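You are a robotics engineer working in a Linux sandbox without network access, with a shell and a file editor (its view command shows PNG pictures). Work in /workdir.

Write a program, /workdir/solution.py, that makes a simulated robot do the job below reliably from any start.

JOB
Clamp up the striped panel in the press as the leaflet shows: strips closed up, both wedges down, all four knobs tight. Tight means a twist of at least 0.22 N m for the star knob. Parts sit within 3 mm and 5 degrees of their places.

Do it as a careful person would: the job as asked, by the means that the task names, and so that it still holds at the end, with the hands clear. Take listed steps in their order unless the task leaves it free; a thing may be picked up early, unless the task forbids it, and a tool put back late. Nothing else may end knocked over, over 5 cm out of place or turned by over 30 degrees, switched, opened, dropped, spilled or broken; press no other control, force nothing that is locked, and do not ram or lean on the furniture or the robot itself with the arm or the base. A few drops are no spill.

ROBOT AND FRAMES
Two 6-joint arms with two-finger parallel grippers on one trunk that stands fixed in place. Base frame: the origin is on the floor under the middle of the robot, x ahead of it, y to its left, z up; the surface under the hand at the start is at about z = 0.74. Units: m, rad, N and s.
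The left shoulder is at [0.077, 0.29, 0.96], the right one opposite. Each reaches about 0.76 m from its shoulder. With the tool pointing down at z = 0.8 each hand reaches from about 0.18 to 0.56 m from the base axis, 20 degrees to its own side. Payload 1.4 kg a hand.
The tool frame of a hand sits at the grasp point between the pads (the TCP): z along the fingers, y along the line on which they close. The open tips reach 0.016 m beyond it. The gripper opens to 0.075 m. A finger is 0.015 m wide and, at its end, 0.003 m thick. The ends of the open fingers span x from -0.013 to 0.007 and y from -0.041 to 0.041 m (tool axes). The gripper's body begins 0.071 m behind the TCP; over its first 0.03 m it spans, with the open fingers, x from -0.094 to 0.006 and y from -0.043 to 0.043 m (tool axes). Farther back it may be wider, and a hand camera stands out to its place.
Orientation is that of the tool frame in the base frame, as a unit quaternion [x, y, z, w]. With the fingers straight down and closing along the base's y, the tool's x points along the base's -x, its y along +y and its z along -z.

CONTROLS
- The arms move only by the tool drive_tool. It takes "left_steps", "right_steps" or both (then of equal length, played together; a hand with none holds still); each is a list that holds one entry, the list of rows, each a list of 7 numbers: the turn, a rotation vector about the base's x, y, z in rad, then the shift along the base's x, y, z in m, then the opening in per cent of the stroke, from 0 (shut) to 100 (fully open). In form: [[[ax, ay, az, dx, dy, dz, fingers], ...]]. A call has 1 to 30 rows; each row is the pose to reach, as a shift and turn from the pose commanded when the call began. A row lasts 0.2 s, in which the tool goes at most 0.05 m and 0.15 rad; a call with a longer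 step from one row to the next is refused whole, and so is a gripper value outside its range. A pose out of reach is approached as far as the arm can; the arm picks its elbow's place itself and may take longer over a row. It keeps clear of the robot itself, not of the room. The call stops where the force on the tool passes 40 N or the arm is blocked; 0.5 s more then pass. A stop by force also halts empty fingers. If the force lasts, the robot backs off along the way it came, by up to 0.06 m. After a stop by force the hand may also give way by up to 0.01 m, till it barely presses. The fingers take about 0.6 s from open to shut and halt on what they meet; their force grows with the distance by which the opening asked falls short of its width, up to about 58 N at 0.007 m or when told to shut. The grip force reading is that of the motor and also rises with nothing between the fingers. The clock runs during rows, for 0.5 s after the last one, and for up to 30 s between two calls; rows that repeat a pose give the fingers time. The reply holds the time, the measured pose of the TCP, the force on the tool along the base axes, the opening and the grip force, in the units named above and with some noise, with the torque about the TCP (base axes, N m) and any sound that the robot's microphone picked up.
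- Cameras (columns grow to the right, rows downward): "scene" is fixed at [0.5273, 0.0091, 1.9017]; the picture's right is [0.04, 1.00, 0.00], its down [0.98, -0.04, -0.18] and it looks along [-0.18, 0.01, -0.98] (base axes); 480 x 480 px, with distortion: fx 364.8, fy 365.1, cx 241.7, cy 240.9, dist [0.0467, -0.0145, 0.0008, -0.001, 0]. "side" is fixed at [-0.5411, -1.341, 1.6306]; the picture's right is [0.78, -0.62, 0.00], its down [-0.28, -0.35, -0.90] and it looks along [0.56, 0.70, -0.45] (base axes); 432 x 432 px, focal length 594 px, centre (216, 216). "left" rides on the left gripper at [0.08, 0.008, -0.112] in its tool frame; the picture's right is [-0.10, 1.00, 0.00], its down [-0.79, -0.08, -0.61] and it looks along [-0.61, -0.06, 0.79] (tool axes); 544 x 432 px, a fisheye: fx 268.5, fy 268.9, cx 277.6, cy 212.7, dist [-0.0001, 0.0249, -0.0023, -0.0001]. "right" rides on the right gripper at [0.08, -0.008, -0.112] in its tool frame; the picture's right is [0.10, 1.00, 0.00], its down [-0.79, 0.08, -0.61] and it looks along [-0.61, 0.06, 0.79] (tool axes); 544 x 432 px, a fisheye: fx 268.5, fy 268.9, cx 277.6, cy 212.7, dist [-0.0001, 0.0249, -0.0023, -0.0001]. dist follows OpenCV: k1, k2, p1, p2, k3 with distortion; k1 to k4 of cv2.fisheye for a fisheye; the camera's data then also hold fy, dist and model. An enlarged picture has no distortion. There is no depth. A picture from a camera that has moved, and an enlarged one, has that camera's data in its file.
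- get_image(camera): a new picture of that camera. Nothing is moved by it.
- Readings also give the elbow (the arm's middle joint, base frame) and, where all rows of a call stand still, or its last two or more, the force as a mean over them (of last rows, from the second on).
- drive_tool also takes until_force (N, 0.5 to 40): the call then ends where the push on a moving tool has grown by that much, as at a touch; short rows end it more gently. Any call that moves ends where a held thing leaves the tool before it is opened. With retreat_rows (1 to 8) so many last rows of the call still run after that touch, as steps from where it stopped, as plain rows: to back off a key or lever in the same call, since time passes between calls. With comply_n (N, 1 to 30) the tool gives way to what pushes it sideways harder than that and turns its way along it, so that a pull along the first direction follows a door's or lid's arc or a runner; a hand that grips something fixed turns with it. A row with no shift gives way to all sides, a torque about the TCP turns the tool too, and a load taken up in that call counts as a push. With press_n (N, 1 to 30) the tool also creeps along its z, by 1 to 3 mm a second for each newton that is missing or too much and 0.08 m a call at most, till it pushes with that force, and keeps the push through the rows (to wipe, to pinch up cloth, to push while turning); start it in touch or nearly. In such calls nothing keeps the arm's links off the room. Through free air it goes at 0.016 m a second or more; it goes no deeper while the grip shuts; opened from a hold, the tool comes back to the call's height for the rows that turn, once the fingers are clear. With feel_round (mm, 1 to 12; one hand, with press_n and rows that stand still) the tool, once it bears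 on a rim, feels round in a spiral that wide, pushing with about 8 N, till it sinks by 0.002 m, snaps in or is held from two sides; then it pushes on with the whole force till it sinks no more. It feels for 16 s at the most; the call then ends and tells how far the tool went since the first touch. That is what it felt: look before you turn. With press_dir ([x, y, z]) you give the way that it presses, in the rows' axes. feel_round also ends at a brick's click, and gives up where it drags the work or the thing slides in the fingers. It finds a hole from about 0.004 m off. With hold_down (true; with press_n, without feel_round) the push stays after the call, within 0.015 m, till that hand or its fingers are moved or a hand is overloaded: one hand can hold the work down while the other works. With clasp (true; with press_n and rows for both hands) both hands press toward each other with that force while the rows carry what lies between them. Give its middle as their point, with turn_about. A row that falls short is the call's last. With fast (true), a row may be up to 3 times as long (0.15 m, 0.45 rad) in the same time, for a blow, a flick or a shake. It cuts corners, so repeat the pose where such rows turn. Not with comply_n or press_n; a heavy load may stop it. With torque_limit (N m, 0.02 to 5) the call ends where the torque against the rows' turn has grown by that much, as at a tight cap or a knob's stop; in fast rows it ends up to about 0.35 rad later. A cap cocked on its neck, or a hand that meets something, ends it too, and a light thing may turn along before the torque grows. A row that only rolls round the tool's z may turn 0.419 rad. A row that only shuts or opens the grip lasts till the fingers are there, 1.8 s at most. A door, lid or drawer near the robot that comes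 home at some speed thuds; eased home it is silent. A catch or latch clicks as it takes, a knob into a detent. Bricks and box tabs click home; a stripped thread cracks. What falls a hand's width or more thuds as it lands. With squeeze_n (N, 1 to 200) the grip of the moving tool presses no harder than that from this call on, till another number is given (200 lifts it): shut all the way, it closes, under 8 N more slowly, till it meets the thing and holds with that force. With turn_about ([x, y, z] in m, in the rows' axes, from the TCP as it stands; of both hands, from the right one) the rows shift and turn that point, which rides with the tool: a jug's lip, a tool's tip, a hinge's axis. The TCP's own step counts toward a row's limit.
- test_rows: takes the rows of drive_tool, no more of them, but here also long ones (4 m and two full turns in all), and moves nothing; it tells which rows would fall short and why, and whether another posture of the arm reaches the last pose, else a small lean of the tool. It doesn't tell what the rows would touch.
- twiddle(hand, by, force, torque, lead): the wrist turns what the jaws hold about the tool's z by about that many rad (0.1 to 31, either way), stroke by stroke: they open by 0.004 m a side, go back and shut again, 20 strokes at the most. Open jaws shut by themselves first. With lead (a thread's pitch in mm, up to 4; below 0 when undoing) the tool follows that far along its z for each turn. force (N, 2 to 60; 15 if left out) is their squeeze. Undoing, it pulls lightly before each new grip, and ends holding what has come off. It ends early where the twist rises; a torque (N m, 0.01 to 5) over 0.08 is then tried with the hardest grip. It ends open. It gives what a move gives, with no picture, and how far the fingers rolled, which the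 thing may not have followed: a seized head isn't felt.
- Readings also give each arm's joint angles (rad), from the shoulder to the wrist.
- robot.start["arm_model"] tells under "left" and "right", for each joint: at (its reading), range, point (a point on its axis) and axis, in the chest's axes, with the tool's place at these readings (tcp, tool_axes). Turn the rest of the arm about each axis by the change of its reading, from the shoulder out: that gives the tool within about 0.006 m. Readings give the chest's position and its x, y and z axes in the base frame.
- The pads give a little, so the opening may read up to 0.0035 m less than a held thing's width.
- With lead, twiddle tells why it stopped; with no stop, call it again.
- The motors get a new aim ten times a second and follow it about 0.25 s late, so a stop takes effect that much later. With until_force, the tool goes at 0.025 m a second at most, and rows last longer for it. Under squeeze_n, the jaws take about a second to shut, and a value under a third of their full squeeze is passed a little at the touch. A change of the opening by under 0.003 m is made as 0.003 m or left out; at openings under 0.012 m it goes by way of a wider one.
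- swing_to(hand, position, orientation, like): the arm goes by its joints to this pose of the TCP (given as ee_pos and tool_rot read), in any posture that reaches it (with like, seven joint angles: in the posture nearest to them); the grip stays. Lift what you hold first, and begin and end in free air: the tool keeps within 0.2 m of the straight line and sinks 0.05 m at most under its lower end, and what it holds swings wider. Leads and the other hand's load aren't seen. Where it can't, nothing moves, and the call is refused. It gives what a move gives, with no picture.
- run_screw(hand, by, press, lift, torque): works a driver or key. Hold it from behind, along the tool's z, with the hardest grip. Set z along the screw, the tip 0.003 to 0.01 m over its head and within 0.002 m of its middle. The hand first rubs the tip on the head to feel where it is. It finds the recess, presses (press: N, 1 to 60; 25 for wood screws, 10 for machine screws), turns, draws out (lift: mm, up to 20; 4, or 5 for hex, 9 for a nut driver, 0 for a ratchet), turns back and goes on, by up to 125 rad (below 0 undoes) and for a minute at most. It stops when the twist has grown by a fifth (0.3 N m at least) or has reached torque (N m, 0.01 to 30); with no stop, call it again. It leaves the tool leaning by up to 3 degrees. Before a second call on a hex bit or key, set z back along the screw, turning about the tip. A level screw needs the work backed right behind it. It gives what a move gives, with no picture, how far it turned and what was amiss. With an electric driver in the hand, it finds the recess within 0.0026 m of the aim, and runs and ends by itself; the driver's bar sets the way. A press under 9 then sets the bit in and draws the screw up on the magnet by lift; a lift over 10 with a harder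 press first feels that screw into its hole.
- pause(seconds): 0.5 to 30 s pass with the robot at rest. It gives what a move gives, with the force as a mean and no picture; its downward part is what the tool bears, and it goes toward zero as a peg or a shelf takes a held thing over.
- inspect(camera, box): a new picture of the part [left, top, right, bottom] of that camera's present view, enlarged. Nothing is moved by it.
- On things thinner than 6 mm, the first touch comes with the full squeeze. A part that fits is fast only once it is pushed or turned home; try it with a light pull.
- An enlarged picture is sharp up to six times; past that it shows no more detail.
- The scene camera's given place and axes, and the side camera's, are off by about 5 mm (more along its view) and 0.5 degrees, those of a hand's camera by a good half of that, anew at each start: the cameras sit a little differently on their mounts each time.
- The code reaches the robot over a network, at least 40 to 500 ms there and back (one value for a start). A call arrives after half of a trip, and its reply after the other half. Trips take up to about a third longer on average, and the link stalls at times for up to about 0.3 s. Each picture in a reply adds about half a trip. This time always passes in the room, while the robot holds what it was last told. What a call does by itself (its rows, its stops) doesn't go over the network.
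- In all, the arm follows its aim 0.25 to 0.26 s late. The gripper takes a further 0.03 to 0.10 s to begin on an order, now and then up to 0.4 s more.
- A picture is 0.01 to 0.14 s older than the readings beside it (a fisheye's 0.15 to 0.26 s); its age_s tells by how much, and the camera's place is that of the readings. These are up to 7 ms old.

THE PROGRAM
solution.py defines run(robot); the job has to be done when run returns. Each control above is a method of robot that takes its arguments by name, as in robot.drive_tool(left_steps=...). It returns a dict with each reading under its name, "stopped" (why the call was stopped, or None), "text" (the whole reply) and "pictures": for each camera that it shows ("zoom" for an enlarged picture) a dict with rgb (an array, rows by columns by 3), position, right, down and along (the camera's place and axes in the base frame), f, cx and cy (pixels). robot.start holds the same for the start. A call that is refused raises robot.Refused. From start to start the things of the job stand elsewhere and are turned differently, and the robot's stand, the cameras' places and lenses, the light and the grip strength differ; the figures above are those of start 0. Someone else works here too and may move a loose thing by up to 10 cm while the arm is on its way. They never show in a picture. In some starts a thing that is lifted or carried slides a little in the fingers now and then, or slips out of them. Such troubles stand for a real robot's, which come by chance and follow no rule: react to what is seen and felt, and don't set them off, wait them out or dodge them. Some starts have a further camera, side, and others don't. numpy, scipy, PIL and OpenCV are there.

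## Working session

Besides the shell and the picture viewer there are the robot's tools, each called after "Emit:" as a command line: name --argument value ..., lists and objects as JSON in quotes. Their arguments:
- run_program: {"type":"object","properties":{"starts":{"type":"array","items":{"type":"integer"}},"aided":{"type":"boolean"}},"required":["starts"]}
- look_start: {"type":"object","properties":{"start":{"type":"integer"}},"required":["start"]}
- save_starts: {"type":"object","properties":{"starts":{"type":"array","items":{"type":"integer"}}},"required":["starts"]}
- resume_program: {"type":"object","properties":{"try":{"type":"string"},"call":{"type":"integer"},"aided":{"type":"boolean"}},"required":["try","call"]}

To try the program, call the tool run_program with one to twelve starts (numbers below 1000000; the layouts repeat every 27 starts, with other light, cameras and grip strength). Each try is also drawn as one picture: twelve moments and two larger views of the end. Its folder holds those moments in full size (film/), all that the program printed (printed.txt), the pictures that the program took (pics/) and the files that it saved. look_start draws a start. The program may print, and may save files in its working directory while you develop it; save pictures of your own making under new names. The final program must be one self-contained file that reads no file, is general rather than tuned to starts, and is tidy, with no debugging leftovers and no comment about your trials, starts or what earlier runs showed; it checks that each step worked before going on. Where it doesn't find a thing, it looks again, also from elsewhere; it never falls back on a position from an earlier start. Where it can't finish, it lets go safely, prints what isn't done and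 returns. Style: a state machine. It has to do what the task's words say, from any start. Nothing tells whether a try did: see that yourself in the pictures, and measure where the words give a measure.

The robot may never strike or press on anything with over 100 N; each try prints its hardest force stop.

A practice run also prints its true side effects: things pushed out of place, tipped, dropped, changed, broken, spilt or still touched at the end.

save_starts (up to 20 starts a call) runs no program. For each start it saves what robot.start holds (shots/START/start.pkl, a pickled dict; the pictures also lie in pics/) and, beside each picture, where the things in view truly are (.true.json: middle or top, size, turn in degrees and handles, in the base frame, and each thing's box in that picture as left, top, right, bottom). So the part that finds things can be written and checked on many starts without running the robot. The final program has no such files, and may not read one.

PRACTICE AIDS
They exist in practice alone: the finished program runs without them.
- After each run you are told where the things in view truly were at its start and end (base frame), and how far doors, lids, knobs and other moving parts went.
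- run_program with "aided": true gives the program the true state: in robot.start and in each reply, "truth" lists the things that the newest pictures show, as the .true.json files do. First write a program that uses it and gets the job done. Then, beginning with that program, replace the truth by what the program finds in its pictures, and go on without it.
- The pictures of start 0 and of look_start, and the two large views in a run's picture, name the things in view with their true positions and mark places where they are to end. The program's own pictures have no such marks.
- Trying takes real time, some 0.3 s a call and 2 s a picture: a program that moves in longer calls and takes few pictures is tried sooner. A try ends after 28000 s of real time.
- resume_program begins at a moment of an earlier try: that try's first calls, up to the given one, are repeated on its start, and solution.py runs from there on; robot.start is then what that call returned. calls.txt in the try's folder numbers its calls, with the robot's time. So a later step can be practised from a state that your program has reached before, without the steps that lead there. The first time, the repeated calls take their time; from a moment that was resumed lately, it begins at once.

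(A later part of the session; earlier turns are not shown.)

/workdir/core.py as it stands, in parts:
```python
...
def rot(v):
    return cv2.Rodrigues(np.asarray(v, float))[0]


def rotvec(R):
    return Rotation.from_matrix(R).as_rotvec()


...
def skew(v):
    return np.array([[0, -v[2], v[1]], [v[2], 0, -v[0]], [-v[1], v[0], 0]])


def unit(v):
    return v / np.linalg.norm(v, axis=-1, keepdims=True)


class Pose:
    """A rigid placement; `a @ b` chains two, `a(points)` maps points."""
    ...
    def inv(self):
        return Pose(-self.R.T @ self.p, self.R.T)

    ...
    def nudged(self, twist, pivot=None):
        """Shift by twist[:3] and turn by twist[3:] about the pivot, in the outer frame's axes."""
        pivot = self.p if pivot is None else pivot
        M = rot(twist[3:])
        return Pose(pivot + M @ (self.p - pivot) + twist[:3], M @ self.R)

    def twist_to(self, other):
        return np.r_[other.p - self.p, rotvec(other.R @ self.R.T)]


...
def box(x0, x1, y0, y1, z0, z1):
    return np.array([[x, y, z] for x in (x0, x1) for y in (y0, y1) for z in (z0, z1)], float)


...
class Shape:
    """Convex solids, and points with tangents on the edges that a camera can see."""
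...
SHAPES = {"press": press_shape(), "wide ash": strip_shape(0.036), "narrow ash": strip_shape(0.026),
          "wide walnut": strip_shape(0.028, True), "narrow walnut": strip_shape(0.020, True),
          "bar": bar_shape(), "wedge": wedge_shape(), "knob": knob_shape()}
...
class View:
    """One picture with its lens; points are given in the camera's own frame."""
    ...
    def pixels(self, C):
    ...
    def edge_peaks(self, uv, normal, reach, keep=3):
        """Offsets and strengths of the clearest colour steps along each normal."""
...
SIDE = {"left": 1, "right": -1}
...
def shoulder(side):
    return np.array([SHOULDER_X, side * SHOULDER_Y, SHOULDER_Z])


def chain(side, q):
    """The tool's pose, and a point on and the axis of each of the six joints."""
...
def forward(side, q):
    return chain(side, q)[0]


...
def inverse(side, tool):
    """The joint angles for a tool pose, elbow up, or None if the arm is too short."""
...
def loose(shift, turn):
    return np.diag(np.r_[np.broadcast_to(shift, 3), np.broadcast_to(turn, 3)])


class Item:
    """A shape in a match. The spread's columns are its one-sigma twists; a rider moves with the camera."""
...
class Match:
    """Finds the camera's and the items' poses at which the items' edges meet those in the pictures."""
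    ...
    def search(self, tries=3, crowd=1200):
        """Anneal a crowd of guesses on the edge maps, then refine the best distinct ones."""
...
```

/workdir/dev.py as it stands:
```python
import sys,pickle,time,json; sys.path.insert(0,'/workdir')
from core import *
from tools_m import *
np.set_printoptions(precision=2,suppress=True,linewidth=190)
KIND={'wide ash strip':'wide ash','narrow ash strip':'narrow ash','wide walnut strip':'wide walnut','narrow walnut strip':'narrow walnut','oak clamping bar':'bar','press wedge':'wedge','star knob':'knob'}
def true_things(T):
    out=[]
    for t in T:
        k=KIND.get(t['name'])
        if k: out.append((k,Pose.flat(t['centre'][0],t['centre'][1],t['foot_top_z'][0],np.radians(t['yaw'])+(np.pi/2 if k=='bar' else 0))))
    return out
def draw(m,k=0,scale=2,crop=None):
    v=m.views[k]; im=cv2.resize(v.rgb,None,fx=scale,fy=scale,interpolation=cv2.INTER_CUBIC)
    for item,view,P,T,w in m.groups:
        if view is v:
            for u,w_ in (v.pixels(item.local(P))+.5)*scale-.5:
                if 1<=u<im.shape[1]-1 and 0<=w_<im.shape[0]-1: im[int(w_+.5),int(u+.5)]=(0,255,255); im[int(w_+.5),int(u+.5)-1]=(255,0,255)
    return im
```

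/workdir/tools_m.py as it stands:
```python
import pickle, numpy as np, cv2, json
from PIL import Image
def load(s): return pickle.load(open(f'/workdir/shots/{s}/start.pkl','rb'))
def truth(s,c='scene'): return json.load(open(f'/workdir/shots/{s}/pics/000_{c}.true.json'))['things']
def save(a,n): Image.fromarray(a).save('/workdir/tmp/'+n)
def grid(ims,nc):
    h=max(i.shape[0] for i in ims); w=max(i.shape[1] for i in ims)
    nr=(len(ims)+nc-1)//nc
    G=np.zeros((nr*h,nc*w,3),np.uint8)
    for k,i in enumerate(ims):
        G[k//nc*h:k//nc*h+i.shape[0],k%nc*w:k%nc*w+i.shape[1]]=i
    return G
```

View /workdir/tmp/a.png

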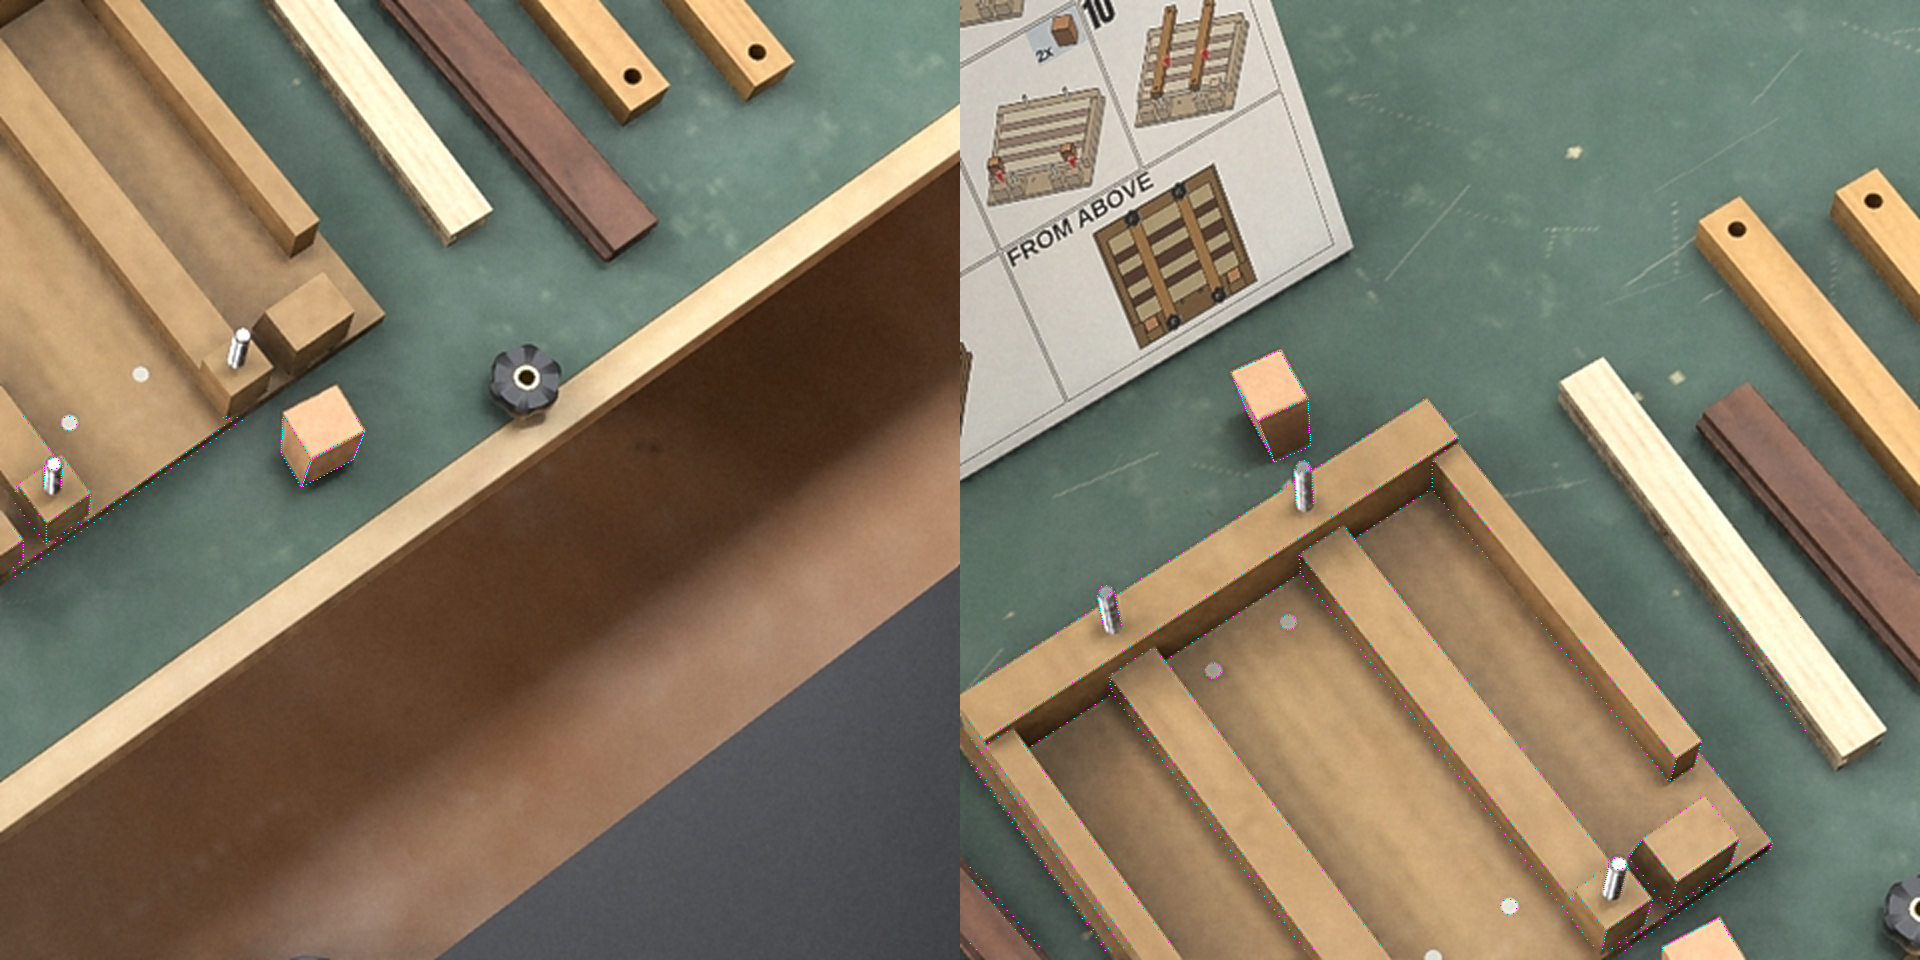

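```bash
cd /workdir; cat > tmp/a4.py <<'E'
import sys; sys.path.insert(0,'/workdir')
from dev import *
W=pickle.load(open('tmp/world8.pkl','rb'))
def hand_shape(w):
    S=[np.array([[x,s*(w/2+y),z] for x,y,z in [(-.008,-.001,.019),(.003,-.001,.019),(-.008,.005,.019),(.003,.005,.019),(.009,-.001,-.005),(.009,.009,-.005),(.010,.026,-.06),(.010,-.001,-.07),(-.077,-.001,-.07),(-.077,.026,-.07),(-.016,-.001,.012),(.010,.026,-.075)]]) for s in (-1,1)]
    return Shape(curves=[(np.zeros((0,3)),np.zeros((0,3)))],solids=S+[box(-.094,.012,-.062,.062,-.16,-.066)])
HS=hand_shape(.075)
MOUNT={'left':Pose((.08,.008,-.1117),rot([-.4961,-.5473,1.6017])),'right':Pose((.08,-.008,-.1113),rot([-.5330,-.4837,1.4156]))}
out={}
for s in [int(a) for a in sys.argv[2:]]:
    L=pickle.load(open(f'runs/008_start{s}/log.pkl','rb')); out[s]=[]
    for h in SIDE:
        M=[];ag=[];t=time.time()
        for v in L['views']:
            if v['h']!=h: continue
            V=View(v['pic']); m=forward(SIDE[h],v['q']).inv@V.given; M.append(np.r_[m.p,rotvec(m.R)]*1e3)
            items=[Item(SHAPES[k],p) for k,p in W[s]]+[Item(HS,V.given@MOUNT[h].inv,rides=True,measured=False)]
            m=Match([V],V.given,loose(.008,.045),items).search(tries=4,crowd=2400); ag.append(m.agree)
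            out[s].append(dict({k:v[k] for k in v if k!='pic'},given=V.given,true=m.camera,agree=m.agree,cov=m.spread@m.cov[:6,:6]@m.spread.T))
        print(s,h,'%.2fs'%((time.time()-t)/len(ag)),np.mean(M,0),np.std(M,0),'\n  ',np.array(ag))
pickle.dump(out,open(f'tmp/cams{sys.argv[1]}.pkl','wb'))
E
(python3 tmp/a4.py a 16 14 2 > tmp/o1 &  python3 tmp/a4.py b 23 5 18 > tmp/o2; wait); cat tmp/o1 tmp/o2
```

```text
16 left 0.56s [  79.15    7.63 -111.46 -495.95 -546.71 1600.31] [0.29 0.62 0.28 0.97 0.96 0.9 ] 
   [0.77 0.81 0.85 0.79 0.83 0.82 0.83 0.82 0.81 0.8  0.83 0.85 0.81 0.83 0.8  0.81 0.8  0.84 0.82 0.82 0.79 0.84 0.8  0.82 0.79]
16 right 0.54s [  80.03   -7.19 -111.22 -533.68 -482.23 1414.86] [0.55 0.45 0.38 0.99 1.8  2.14] 
   [0.88 0.89 0.89 0.88 0.92 0.92 0.91 0.92 0.92 0.93 0.9  0.87 0.86 0.89 0.91 0.91 0.91 0.88 0.88 0.88 0.91 0.91 0.9  0.9  0.9 ]
14 left 0.50s [  80.45    7.38 -112.   -495.29 -547.2  1602.3 ] [0.52 0.56 0.3  1.3  1.42 0.89] 
   [0.91 0.89 0.86 0.91 0.93 0.9  0.88 0.89 0.89 0.87 0.91 0.92 0.87 0.89 0.92 0.92 0.92 0.9  0.93 0.91 0.9  0.93 0.87 0.89 0.87]
14 right 0.49s [  80.     -8.42 -111.24 -533.81 -483.59 1416.66] [0.28 0.27 0.31 1.31 0.97 0.94] 
   [0.88 0.88 0.87 0.89 0.87 0.89 0.9  0.89 0.9  0.89 0.89 0.89 0.91 0.91 0.91 0.9  0.91 0.89 0.88 0.92 0.9  0.91 0.91 0.92 0.9 ]
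2 left 0.49s [  79.47    7.02 -111.69 -496.37 -547.11 1601.46] [0.66 0.5  0.35 1.17 1.13 0.79] 
   [0.86 0.87 0.9  0.86 0.87 0.85 0.86 0.87 0.86 0.83 0.87 0.86 0.85 0.87 0.86 0.86 0.86 0.87 0.89 0.88 0.84 0.83 0.81 0.8  0.8 ]
2 right 0.47s [  79.44   -7.61 -111.13 -533.43 -483.4  1415.53] [0.64 0.62 0.26 1.37 0.94 1.08] 
   [0.86 0.89 0.87 0.91 0.83 0.85 0.85 0.87 0.87 0.92 0.86 0.89 0.82 0.83 0.86 0.84 0.84 0.86 0.83 0.84 0.9  0.84 0.91 0.91 0.91]
23 left 0.51s [  79.51    7.51 -111.53 -496.39 -547.04 1602.29] [0.43 0.37 0.37 1.88 1.54 0.75] 
   [0.92 0.96 0.95 0.89 0.9  0.88 0.88 0.88 0.88 0.92 0.92 0.92 0.87 0.93 0.95 0.95 0.94 0.86 0.88 0.91 0.86 0.93 0.88 0.87 0.88]
23 right 0.48s [  79.74   -7.55 -111.29 -534.11 -484.   1415.31] [0.44 0.4  0.35 0.76 1.78 1.09] 
   [0.9  0.89 0.91 0.91 0.88 0.89 0.89 0.9  0.9  0.92 0.89 0.91 0.94 0.89 0.91 0.91 0.92 0.87 0.94 0.89 0.92 0.91 0.92 0.92 0.93]
5 left 0.53s [  79.48    7.18 -111.51 -496.6  -548.25 1600.98] [0.59 0.51 0.46 1.88 2.19 1.28] 
   [0.88 0.84 0.85 0.9  0.9  0.86 0.93 0.93 0.92 0.83 0.87 0.82 0.93 0.83 0.91 0.9  0.9  0.92 0.84 0.87 0.86 0.82 0.91 0.9  0.91]
5 right 0.47s [  79.67   -7.63 -111.16 -532.52 -484.   1414.66] [0.52 0.51 0.42 1.27 1.99 1.21] 
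   [0.88 0.9  0.84 0.91 0.82 0.85 0.88 0.87 0.88 0.86 0.83 0.88 0.89 0.86 0.88 0.88 0.88 0.88 0.85 0.83 0.81 0.88 0.84 0.85 0.85]
18 left 0.51s [  80.1     8.55 -111.93 -496.18 -547.69 1601.73] [0.67 0.52 0.25 0.88 0.88 0.89] 
   [0.87 0.87 0.85 0.9  0.9  0.88 0.83 0.83 0.82 0.87 0.88 0.9  0.9  0.86 0.87 0.88 0.86 0.85 0.89 0.9  0.84 0.86 0.87 0.88 0.86]
18 right 0.51s [  80.62   -7.47 -111.58 -533.27 -483.99 1415.69] [0.32 0.53 0.33 1.72 0.84 1.01] 
   [0.88 0.9  0.91 0.89 0.92 0.88 0.88 0.9  0.9  0.91 0.89 0.91 0.89 0.92 0.89 0.89 0.89 0.9  0.9  0.89 0.91 0.87 0.93 0.92 0.91]
```

```bash
cd /workdir; cat > tmp/a5.py <<'E'
import sys; sys.path.insert(0,'/workdir')
from dev import *
for h in SIDE:
    M=[];N=[]
    for s in range(40):
        st=load(s); fk=forward(SIDE[h],np.delete(st[h+'_joint angles'],2)); rd=Pose(st[h+'_ee_pos'],Rotation.from_quat(st[h+'_tool_rot']).as_matrix())
        m=fk.inv@View(st['pictures'][h]).given; M.append(np.r_[m.p,rotvec(m.R)]*1e3)
        m=fk.inv@rd; N.append(np.r_[m.p,rotvec(m.R)]*1e3)
    print(h,'fk->cam',np.mean(M,0),np.std(M,0)); print(h,'fk->read',np.mean(N,0),np.std(N,0))
print({k:v for k,v in st['pictures']['left'].items() if k!='rgb'})
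print(st['text'][:1500])
E
python3 tmp/a5.py; ls runs/007_start1; python3 - <<'E'
import pickle
L=pickle.load(open('/workdir/runs/007_start1/log.pkl','rb'))
print(type(L), len(L)); 
print(L[0] if isinstance(L,list) else L.keys())
E
```

```text
left fk->cam [  80.02    7.94 -111.87 -496.17 -547.12 1601.58] [0.77 0.81 0.22 1.22 1.42 1.22]
left fk->read [ 0.05  0.03 -0.06 -0.1   0.07 -0.22] [0.23 0.2  0.23 1.07 0.9  0.97]
right fk->cam [  80.08   -7.84 -111.38 -533.4  -483.74 1415.19] [0.6  0.61 0.19 1.33 1.46 1.4 ]
right fk->read [-0.12  0.06 -0.1  -0.09 -0.32 -0.39] [0.25 0.21 0.26 0.89 1.34 1.12]
{'position': array([0.21, 0.17, 1.11]), 'right': array([ 0.11,  0.99, -0.  ]), 'down': array([ 0.8 , -0.08,  0.59]), 'along': array([ 0.59, -0.07, -0.81]), 'f': 268.5, 'cx': 277.6, 'cy': 212.7, 'fy': 268.9, 'dist': array([-0.  ,  0.02, -0.  , -0.  ]), 'model': 'fisheye', 'age_s': 0.19}
clock: 0.0
left_ee_pos: [0.2872, 0.1592, 0.992]
left_tool_rot: [0.004, 1.0, 0.0, -0.013]
left_ft_force: [0.3, 0.0, -0.5]
left_moment: [-0.04, -0.02, 0.01]
left_grip_width: 0.075
left_grip_force: 0.1
left_joint angles: [0.473, 0.15, 0.0, 1.621, 1.395, 1.559, 0.464]
left_elbow: [0.1128, 0.273, 1.2211]
right_ee_pos: [0.2653, -0.4599, 1.0278]
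right_tool_rot: [0.003, 1.0, -0.008, 0.001]
right_ft_force: [1.2, 0.5, -0.2]
right_moment: [-0.04, -0.01, -0.04]
right_grip_width: 0.075
right_grip_force: 0.1
right_joint angles: [-0.564, 0.098, 0.0, 1.532, 1.501, 1.583, -0.559]
right_elbow: [0.099, -0.3239, 1.2231]
chest position: [0.0001, 0.0, 0.9601]
chest axes: [[1.0, 0.0, 0.0], [0.0, 1.0, 0.0], [0.0, 0.0, 1.0]]
calls.txt
film
film.png
log.pkl
pics
printed.txt
solution.py
<class 'list'> 172
{'h': 'right', 'tag': 'zero', 'qc': array([0.2527618 , 0.51227013, 1.5654754 , 0.96700443, 1.59576516,
       0.25155177]), 'q': array([0.25715268, 0.49644036, 1.57589583, 0.9653271 , 1.58664062,
       0.24957336]), 'F': array([-4.4 , -1.  , -0.2 ,  0.01,  0.03, -0.01]), 't': 2.7, 'stopped': None}
```

```bash
cd /workdir; cat > tmp/a6.py <<'E'
import sys; sys.path.insert(0,'/workdir')
from dev import *
D={**pickle.load(open('tmp/camsa.pkl','rb')),**pickle.load(open('tmp/camsb.pkl','rb'))}
MOUNT={'left':Pose((.08,.008,-.1117),rot([-.4961,-.5473,1.6017])),'right':Pose((.08,-.008,-.1113),rot([-.5330,-.4837,1.4156]))}
def grav(side,q):
    tool,P,A=chain(side,q)
    C=[(P[1]+P[2])/2,(P[2]+P[3])/2,(P[3]+P[4])/2,tool([-.044,0,-.09])]; first=[1,2,3,5]; m=[1.2,1.0,.45,1.0]
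    return np.array([sum(mm*9.81*A[j]@np.cross(c-P[j],-Z) for c,f,mm in zip(C,first,m) if f>=j) for j in range(6)])
def feats(side,v,src,mount):
    q=v['q'] if src=='q' else inverse(side,v['given']@mount.inv)
    tool,P,A=chain(side,q); cam=tool@mount
    Jc=np.r_[np.cross(A,cam.p-P).T,A.T]
    F={}
    F['off']=Jc*.03
    g=grav(side,q); F['flex']=Jc*g*np.array([0,.005,.005,.02,.02,.02])
    F['sign']=Jc*np.tanh(g/.1)*.01
    F['dir']=Jc*np.clip((v['aim']-v['q'])/np.array([5.5,18.5,9.5,9.5,10.5,9.])*1e3,-1,1)*.005
    F['mount']=np.block([[cam.R*.003,np.zeros((3,3))],[np.zeros((3,3)),cam.R*.005]])
    F['base']=np.block([[np.eye(3)*.005,-skew(cam.p-shoulder(side))*.01],[np.zeros((3,3)),np.eye(3)*.01]])
    F['len']=np.array([np.r_[unit(d)*.002,0,0,0] for d in (P[2]-P[1],P[3]-P[2],P[4]-P[3])]).T
    F['scale']=Jc*(q-np.array([0,.7,1.5,.7,1.57,0]))*.01
    F['sin2']=np.c_[Jc*np.sin(2*q),Jc*np.cos(2*q)]*.003
    F['tool']=np.r_[-skew(cam.p-tool.p)@tool.R,tool.R]*.04
    F['toolp']=np.r_[tool.R,np.zeros((3,3))]*.004
    return F,cam,tool
def run(keys,src,show=False):
    res=[];TH=[]
    for s in D:
        for h in SIDE:
            V=[v for v in D[s] if v['h']==h]; A=[];y=[];K=[]
            for v in V:
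                F,cam,tool=feats(SIDE[h],v,src,MOUNT[h]); 
                M=np.eye(6); M[:3,3:]=-skew(tool.p-cam.p)
                t=cam.twist_to(v['true']); t[:3]=(v['true']@MOUNT[h].inv).p-tool.p
                w=np.r_[[1/.0007]*3,[1/.003]*3]
                A.append((M@np.concatenate([F[k] for k in keys],1))*w[:,None]); y.append(t*w)
            A=np.array(A);y=np.array(y); n=A.shape[2]
            for i,v in enumerate(V):
                if v['tag']!='big': continue
                m=np.array([j!=i and V[j]['tag']!='small' for j in range(len(V))]); a=A[m].reshape(-1,n)
                th=np.linalg.solve(a.T@a+np.eye(n),a.T@y[m].ravel()); res.append((y[i]-A[i]@th)/w)
            a=A.reshape(-1,n); th=np.linalg.solve(a.T@a+np.eye(n),a.T@y.ravel()); TH.append(th)
    print(src,keys,'LOO rms',np.sqrt((np.array(res)**2).mean(0))*1e3)
    if show:
        k0=0;TH=np.array(TH)
        for k in keys:
            n=F[k].shape[1]; print(k,'\n',TH[0::2,k0:k0+n],'\n',TH[1::2,k0:k0+n]); k0+=n
if __name__=='__main__':
  for src in ('q','cam'):
    for keys in (['off','mount'],['off','mount','base'],['off','mount','base','flex'],['off','mount','base','flex','dir'],['off','mount','base','flex','sign'],['off','mount','base','flex','scale'],['off','mount','base','flex','len'],['off','mount','base','flex','dir','sign','scale','sin2','len','tool']): run(keys,src)
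E
python3 tmp/a6.py
```

```text
q ['off', 'mount'] LOO rms [1.57 2.15 1.87 4.15 4.36 3.41]
q ['off', 'mount', 'base'] LOO rms [0.92 0.99 0.66 2.64 3.   2.77]
q ['off', 'mount', 'base', 'flex'] LOO rms [0.83 0.91 0.64 2.3  2.65 2.8 ]
q ['off', 'mount', 'base', 'flex', 'dir'] LOO rms [0.59 0.58 0.54 2.06 2.17 1.61]
q ['off', 'mount', 'base', 'flex', 'sign'] LOO rms [0.8  0.91 0.64 2.29 2.54 2.79]
q ['off', 'mount', 'base', 'flex', 'scale'] LOO rms [0.81 0.87 0.64 2.31 2.71 2.65]
q ['off', 'mount', 'base', 'flex', 'len'] LOO rms [0.81 0.89 0.64 2.23 2.59 2.81]
q ['off', 'mount', 'base', 'flex', 'dir', 'sign', 'scale', 'sin2', 'len', 'tool'] LOO rms [0.62 0.57 0.57 2.1  2.21 1.79]
cam ['off', 'mount'] LOO rms [1.5  2.17 1.81 3.99 4.2  3.41]
cam ['off', 'mount', 'base'] LOO rms [0.9  1.05 0.61 2.36 2.76 2.76]
cam ['off', 'mount', 'base', 'flex'] LOO rms [0.79 0.95 0.53 1.91 2.35 2.81]
cam ['off', 'mount', 'base', 'flex', 'dir'] LOO rms [0.52 0.47 0.4  1.6  1.81 1.31]
cam ['off', 'mount', 'base', 'flex', 'sign'] LOO rms [0.77 0.95 0.53 1.93 2.25 2.83]
cam ['off', 'mount', 'base', 'flex', 'scale'] LOO rms [0.76 0.9  0.53 1.93 2.34 2.68]
cam ['off', 'mount', 'base', 'flex', 'len'] LOO rms [0.76 0.92 0.54 1.85 2.29 2.81]
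cam ['off', 'mount', 'base', 'flex', 'dir', 'sign', 'scale', 'sin2', 'len', 'tool'] LOO rms [0.5  0.44 0.42 1.61 1.76 1.42]
```

```bash
cd /workdir; cat > tmp/a7.py <<'E'
exec(open('tmp/a6.py').read().split("if __name__")[0])
# hierarchical EM: learn prior mean / sd of each parameter
def data(keys,src):
    out=[]
    for s in D:
        for h in SIDE:
            V=[v for v in D[s] if v['h']==h]; A=[];y=[]
            for v in V:
                F,cam,tool=feats(SIDE[h],v,src,MOUNT[h]); M=np.eye(6); M[:3,3:]=-skew(tool.p-cam.p)
                t=cam.twist_to(v['true']); t[:3]=(v['true']@MOUNT[h].inv).p-tool.p
                w=np.r_[[1/.0004]*3,[1/.0014]*3]
                A.append((M@np.concatenate([F[k] for k in keys],1))*w[:,None]); y.append(t*w)
            out.append((np.concatenate(A),np.concatenate(y)))
    return out,[F[k].shape[1] for k in keys]
keys=['off','mount','base','flex','dir','len','tool']
unit_={'off':30,'mount':np.r_[3,3,3,5,5,5],'base':np.r_[5,5,5,10,10,10],'flex':np.array([0,5,5,20,20,20]),'dir':5,'len':2,'tool':40}
S,ns=data(keys,'cam'); n=sum(ns); mu=np.zeros(n); var=np.ones(n)
for it in range(400):
    TH=[];C=[]
    for A,y in S:
        c=np.linalg.inv(A.T@A+np.diag(1/var)); TH.append(c@(A.T@y+mu/var)); C.append(np.diag(c))
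    TH=np.array(TH); mu=TH.mean(0)*.98; var=((TH-mu)**2).mean(0)+np.mean(C,0)+1e-5
k0=0
for k,m in zip(keys,ns):
    print(k,'mean',mu[k0:k0+m]*unit_[k],'sd',np.sqrt(var[k0:k0+m])*unit_[k])
    if k in('off','flex','dir','base','tool'): print(TH[:,k0:k0+m]*unit_[k])
    k0+=m
print(np.array([np.sqrt(((y-A@th).reshape(-1,6)**2).mean(0)) for (A,y),th in zip(S,TH)]).mean(0))
print(grav(-1,np.array([0,.7,1.5,.7,1.57,0])))
E
python3 tmp/a7.py
```

```text
off mean [ 0.14  3.15  2.98 22.59  1.22 -2.27] sd [ 3.42  5.99  2.53 32.41 14.74 27.78]
[[ -1.85   4.65   5.94  -0.69 -12.14   6.66]
 [ -5.01  10.37   1.7   -1.51 -21.29   7.69]
 [  2.39  -6.3    2.78  24.11  22.75  47.38]
 [  0.23   4.72   5.     0.89  -8.16 -35.94]
 [  1.49   2.7    1.46  26.24  12.44 -25.09]
 [ -2.33  -3.55   5.01 -14.82 -14.32  26.42]
 [  0.21   9.33   2.74  68.55  -7.35 -25.65]
 [  4.73  -3.74   2.18   9.35  20.78  -3.43]
 [ -1.55   4.22  -0.22  50.03   9.5  -25.11]
 [  0.05  10.79   3.28  77.25 -12.83 -30.5 ]
 [  0.29  -0.47   4.38 -23.1   14.53  -4.43]
 [  3.06   5.87   2.21  60.28  11.    34.22]]
mount mean [ 2.28  0.23 -1.22  0.08  0.12  4.42] sd [1.34 1.12 2.38 2.54 0.48 4.21]
base mean [  5.73  -0.87  -2.06   1.15 -15.13  -0.77] sd [7.93 1.6  1.63 3.42 5.59 3.01]
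[[ -0.05   1.67  -2.06   2.26 -19.36   0.76]
 [ -0.35  -1.44  -0.73   1.75 -22.81  -4.76]
 [  6.25   0.18  -3.93  -2.76  -8.09  -2.51]
 [  0.62   0.57  -1.48  -2.46 -20.27  -0.7 ]
 [  6.08  -0.72  -2.49   1.56 -13.16  -1.82]
 [ -2.74  -2.32   0.1   -1.01  -8.06  -2.68]
 [ 16.63   1.02  -5.07   4.1  -22.73  -0.83]
 [  3.28   0.23  -1.9    2.1   -9.69   2.78]
 [ 10.44  -2.05  -1.69   1.11 -11.36   0.54]
 [ 20.01  -2.36  -2.54   9.21 -20.27  -0.84]
 [ -5.77  -3.45  -1.14   0.73 -12.49  -0.89]
 [ 15.71  -1.99  -2.29  -2.49 -16.96   1.48]]
flex mean [0.   0.83 0.12 6.89 7.78 0.  ] sd [ 0.    0.09  0.13  2.26  0.83 20.04]
[[ 0.    0.85  0.16  4.34  8.03  0.  ]
 [ 0.    0.9   0.1   5.36  7.65  0.  ]
 [ 0.    0.86  0.13  4.62  8.19  0.  ]
 [ 0.    0.83  0.13  5.09  7.9   0.  ]
 [ 0.    0.85  0.11  6.88  7.86  0.  ]
 [ 0.    0.82  0.13  7.06  7.64  0.  ]
 [ 0.    0.9   0.12  8.23  7.94  0.  ]
 [ 0.    0.82  0.1   7.95  8.06  0.  ]
 [ 0.    0.86  0.08  9.91  8.18  0.  ]
 [ 0.    0.85  0.14 10.26  7.83  0.  ]
 [ 0.    0.78  0.11  5.32  8.02  0.  ]
 [ 0.    0.87  0.1   9.32  7.99  0.  ]]
dir mean [-3.2  -1.03 -0.12 -0.57 -1.41 -0.96] sd [0.17 0.11 0.36 0.17 0.12 0.17]
[[-3.3  -1.04 -0.28 -0.46 -1.42 -0.96]
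 [-3.24 -1.04 -0.25 -0.57 -1.42 -1.04]
 [-3.28 -1.07 -0.21 -0.52 -1.49 -0.94]
 [-3.29 -1.04 -0.26 -0.51 -1.45 -0.98]
 [-3.11 -1.04 -0.02 -0.64 -1.45 -0.91]
 [-3.19 -1.04 -0.22 -0.73 -1.41 -0.95]
 [-3.28 -1.04  0.08 -0.63 -1.5  -0.89]
 [-3.35 -1.07 -0.18 -0.57 -1.41 -1.13]
 [-3.26 -1.08 -0.41 -0.55 -1.44 -0.95]
 [-3.41 -1.14  0.75 -0.73 -1.4  -1.05]
 [-3.21 -1.   -0.41 -0.52 -1.44 -0.94]
 [-3.29 -1.02 -0.11 -0.52 -1.45 -0.96]]
len mean [-0.31 -0.18 -0.18] sd [0.62 0.53 0.73]
tool mean [ 0.41 -1.25  0.7 ] sd [0.93 1.4  9.61]
[[ 0.23 -1.94 -1.48]
 [ 0.4  -0.96  2.67]
 [ 0.69 -1.53 -6.77]
 [ 0.94 -1.26  0.36]
 [ 0.37 -0.67  1.78]
 [ 0.72 -0.73  4.23]
 [ 0.25 -1.74  2.74]
 [ 0.7  -2.01 -3.94]
 [ 0.3  -2.08  9.8 ]
 [ 0.07  0.26 -2.33]
 [-0.08 -1.8  -0.  ]
 [ 0.38 -0.81  1.45]]
[0.91 0.88 0.77 0.79 0.91 0.77]
[ 0.    9.95  4.86  0.39  0.   -0.  ]
```

```bash
cd /workdir; cat > tmp/a8.py <<'E'
import sys; sys.path.insert(0,'/workdir')
from dev import *
MOUNT={'left':Pose((.08,.008,-.1117),rot([-.4961,-.5473,1.6017])),'right':Pose((.08,-.008,-.1113),rot([-.5330,-.4837,1.4156]))}
ims=[]
phi=np.radians(np.arange(30,66,.1)); t=np.arange(-.45,.45,.0016)
for s in (16,14,2,23,5,18):
    L=pickle.load(open(f'runs/008_start{s}/log.pkl','rb'))
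    for f in L['fingers']:
        V=View(f['pic']); d=np.stack(np.broadcast_arrays(-np.sin(phi)[:,None],t[None],np.cos(phi)[:,None]),-1)
        uv=V.pixels(d@MOUNT[f['h']].R).astype(np.float32)
        im=cv2.remap(V.rgb,uv[...,0],uv[...,1],cv2.INTER_CUBIC); ims.append(np.uint8(np.sqrt(im/255)*255))
save(cv2.resize(grid(ims[0::3],4),None,fx=.8,fy=.8,interpolation=cv2.INTER_AREA),'a.png')
save(grid(ims[3:6]+ims[21:24],3),'b.png')
E
python3 tmp/a8.py
```

```text
(no output)
```

View /workdir/tmp/a.png

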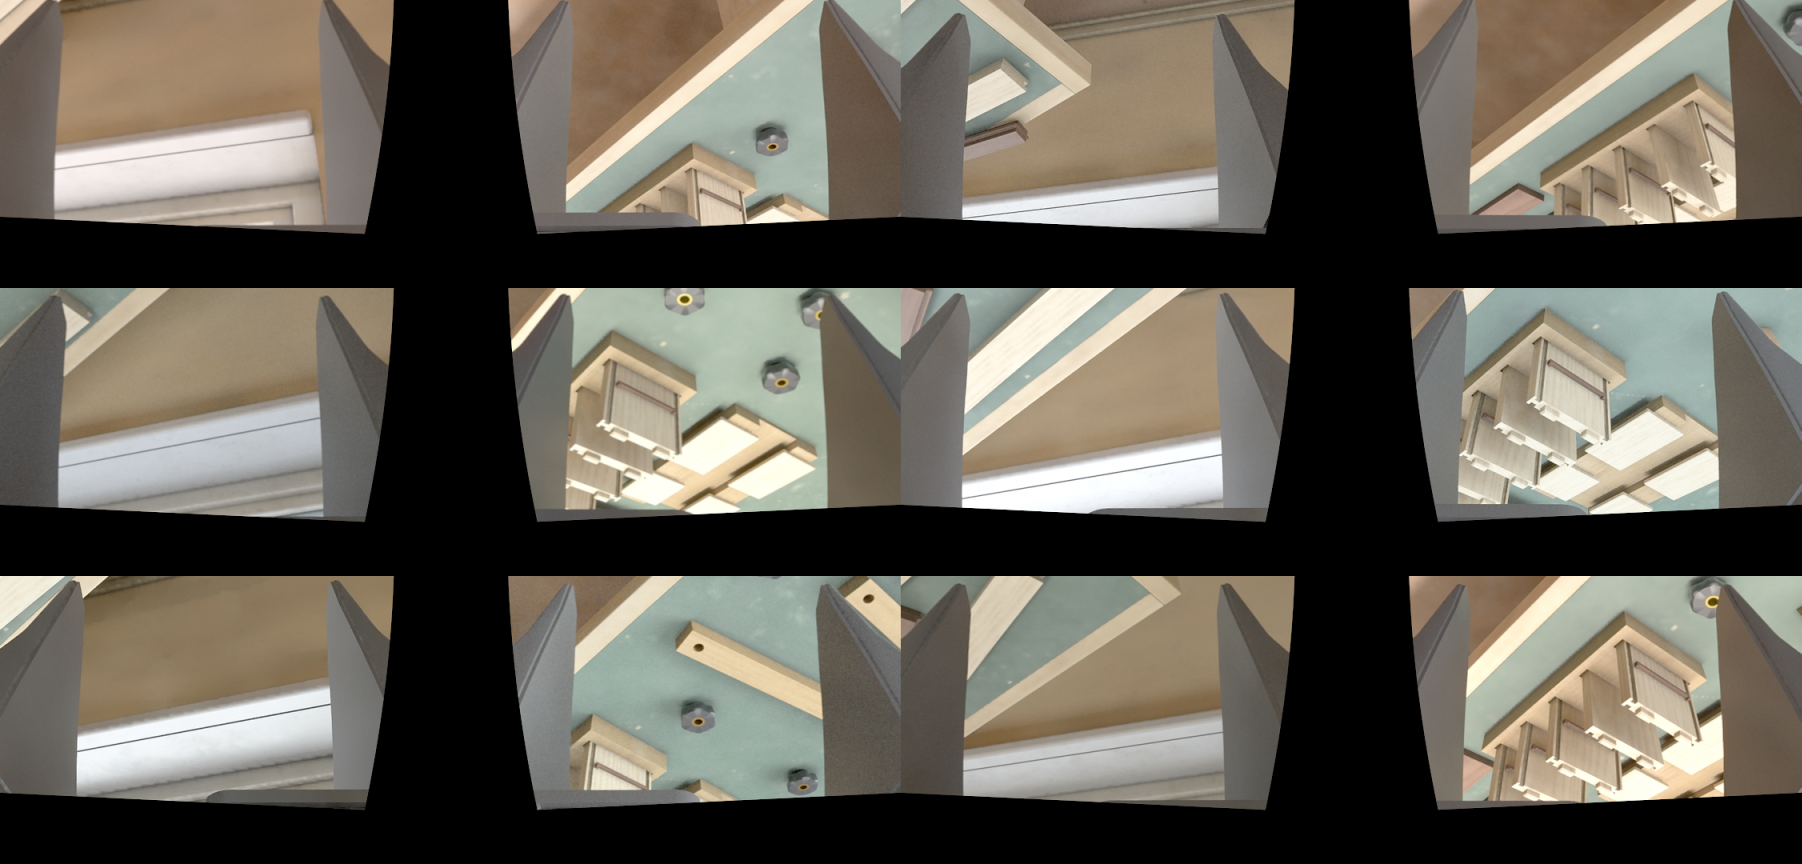

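View /workdir/tmp/b.png

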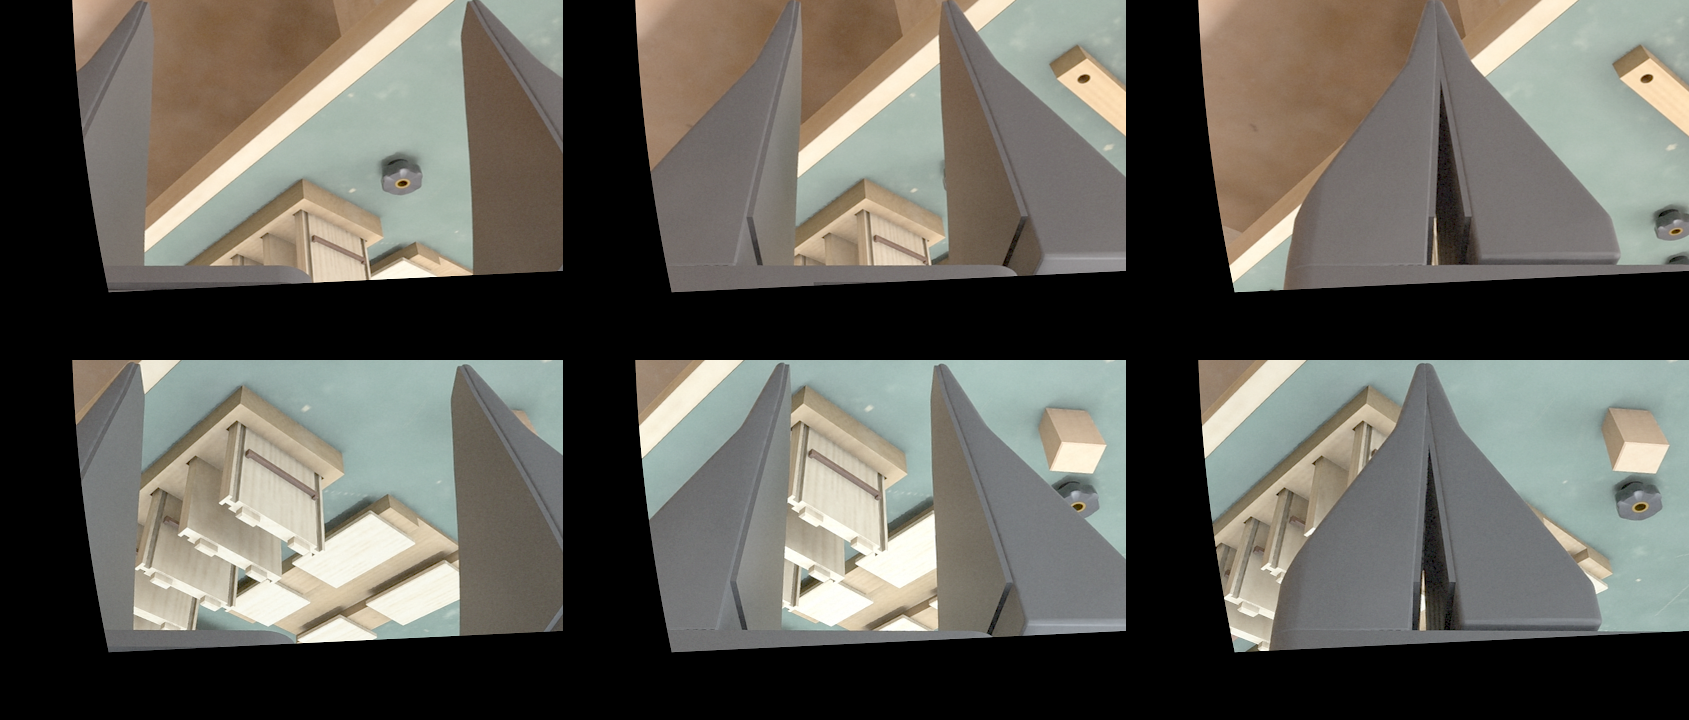

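```bash
cd /workdir; cat > tmp/a9.py <<'E'
import sys; sys.path.insert(0,'/workdir')
from dev import *
MOUNT={'left':Pose((.08,.008,-.1117),rot([-.4961,-.5473,1.6017])),'right':Pose((.08,-.008,-.1113),rot([-.5330,-.4837,1.4156]))}
# control points in mm: inner (far) outline, then outer outline; y measured outward from the half opening
inner=np.array([[5,0,15.5],[-3,0,16],[-8,0.1,13],[-22,.5,-1],[-42,1.5,-27]],float)
outer=np.array([[5,1.5,15.5],[6.5,3,5],[7,5.4,-12],[7,13,-32],[7,22.5,-50]],float)
C=np.r_[inner,outer]; segs=[(0,1,4),(1,2,3),(2,3,8),(3,4,8),(5,6,5),(6,7,6),(7,8,8),(8,9,8),(0,5,2)]
Wt=[];Wd=[]
for a,b,n in segs:
    for k in range(n):
        w=np.zeros(len(C)); f=(k+.5)/n; w[a]=1-f; w[b]=f; Wt.append(w); d=np.zeros(len(C)); d[a]=-1; d[b]=1; Wd.append(d)
Wt=np.array(Wt);Wd=np.array(Wd); isin=np.array([a<4 and b<5 for a,b,n in segs for k in range(n)]); segid=np.array([i for i,(a,b,n) in enumerate(segs) for k in range(n)])
data=[]
for s in (16,14,2,23,5,18):
    L=pickle.load(open(f'runs/008_start{s}/log.pkl','rb'))
    for i in (0,3): data.append((L['fingers'][i]['h'],[(f['w'],View(f['pic'])) for f in L['fingers'][i:i+3]]))
n=3*len(C); x=np.zeros(n+6*len(data)); sig=np.r_[[3.]*n,[2,2,2,4,4,4]*len(data)]
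def proj(x,i,w,V,s):
    c=(C+x[:n].reshape(-1,3))*1e-3; m=MOUNT[data[i][0]].nudged(x[n+6*i:n+6*i+6]*1e-3).inv
    P=Wt@c; T=Wd@c; P[:,1]=s*(P[:,1]+w/2); T[:,1]*=s
    return V.pixels(m(P)),V.pixels(m(P+unit(T)*1e-4))
for reach in (22,18,14,10,8,6,4,3,3,2,2):
    A=[];y=[];W=[];S=[]
    for i,(h,F) in enumerate(data):
        for w,V in F:
            for s in (-1,1):
                uv,u2=proj(x,i,w,V,s); t=unit(u2-uv); nn=np.c_[-t[:,1],t[:,0]]
                off,st=V.edge_peaks(uv,nn,reach); ok=np.all((uv>5)&(uv<538),1)&~(isin&(w<.01))&(st[:,0]>4)&(uv[:,1]<500)
                J=np.zeros((len(uv),len(x)))
                for k in list(range(n))+list(range(n+6*i,n+6*i+6)):
                    d=x.copy(); d[k]+=.01; J[:,k]=((proj(d,i,w,V,s)[0]-uv)*nn).sum(1)/.01
                A.append(J[ok]); y.append(off[ok,0]); S.append(segid[ok])
    A=np.concatenate(A);y=np.concatenate(y);S=np.concatenate(S); d=np.zeros(len(x))
    for it in range(6):
        wt=1/(1+((y-A@d)/max(reach/5,.5))**2)**2/max(reach/4,1)**2
        d=np.linalg.solve((A.T*wt)@A+np.diag(1/sig**2),A.T@(wt*y)-x/sig**2)
    x+=d; r=y-A@d
print(len(r),np.median(np.abs(r)),[round(float(np.median(np.abs(r[S==k]))),2) for k in range(len(segs))])
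print(C+x[:n].reshape(-1,3)); print(x[n:].reshape(-1,6)); print(x[n:].reshape(-1,6).mean(0))
pickle.dump(x[n:].reshape(-1,6),open('tmp/mounts.pkl','wb'))
ims=[]
for i in (1,6):
    for w,V in data[i][1]:
        im=np.uint8(np.sqrt(V.rgb/255)*255)
        for s in (-1,1):
            for u,v in proj(x,i,w,V,s)[0]: cv2.circle(im,(int(u+.5),int(v+.5)),1,(255,0,255),-1)
        ims.append(im[130:])
save(grid(ims,3),'a.png')
E
python3 tmp/a9.py
```

```text
2555 0.3135434269721696 [0.15, 0.11, 0.16, 0.34, 0.64, 0.36, 0.55, 0.23, 0.34]
[[  3.77   0.07  15.23]
 [ -4.36  -0.03  15.02]
 [ -6.73  -0.04  14.45]
 [-18.98  -0.11   0.24]
 [-42.45   1.42 -26.61]
 [  6.49   1.52  12.4 ]
 [  6.44   2.86   5.16]
 [  6.74   6.36 -15.36]
 [  8.77  11.16 -29.74]
 [  9.16  19.79 -51.06]]
[[ -4.45   0.76   3.67  -8.61  -2.11  -2.79]
 [ -1.54   2.49  -1.31   3.47  -1.64   3.79]
 [  2.72   1.36  -0.7   -6.23   2.2   -5.98]
 [ -3.16   1.54   0.62   9.58  -2.33   1.92]
 [ -1.14   0.34   2.2  -10.09   2.03  -6.4 ]
 [ -0.5    2.39  -0.01   5.41   1.76   0.48]
 [ -0.04   0.36  -0.13 -10.64  -1.68  -5.1 ]
 [  2.11   1.19   1.59   1.04   0.32  -0.34]
 [  1.19  -3.16  -2.33  -7.42  -2.68  -4.46]
 [  1.78   1.98  -3.27   1.79   2.88   1.19]
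 [  0.04  -0.57   0.77 -13.14  -0.22  -6.91]
 [  0.16   3.24   0.35   2.2    0.79  -0.  ]]
[-0.23  0.99  0.12 -2.72 -0.06 -2.05]
```

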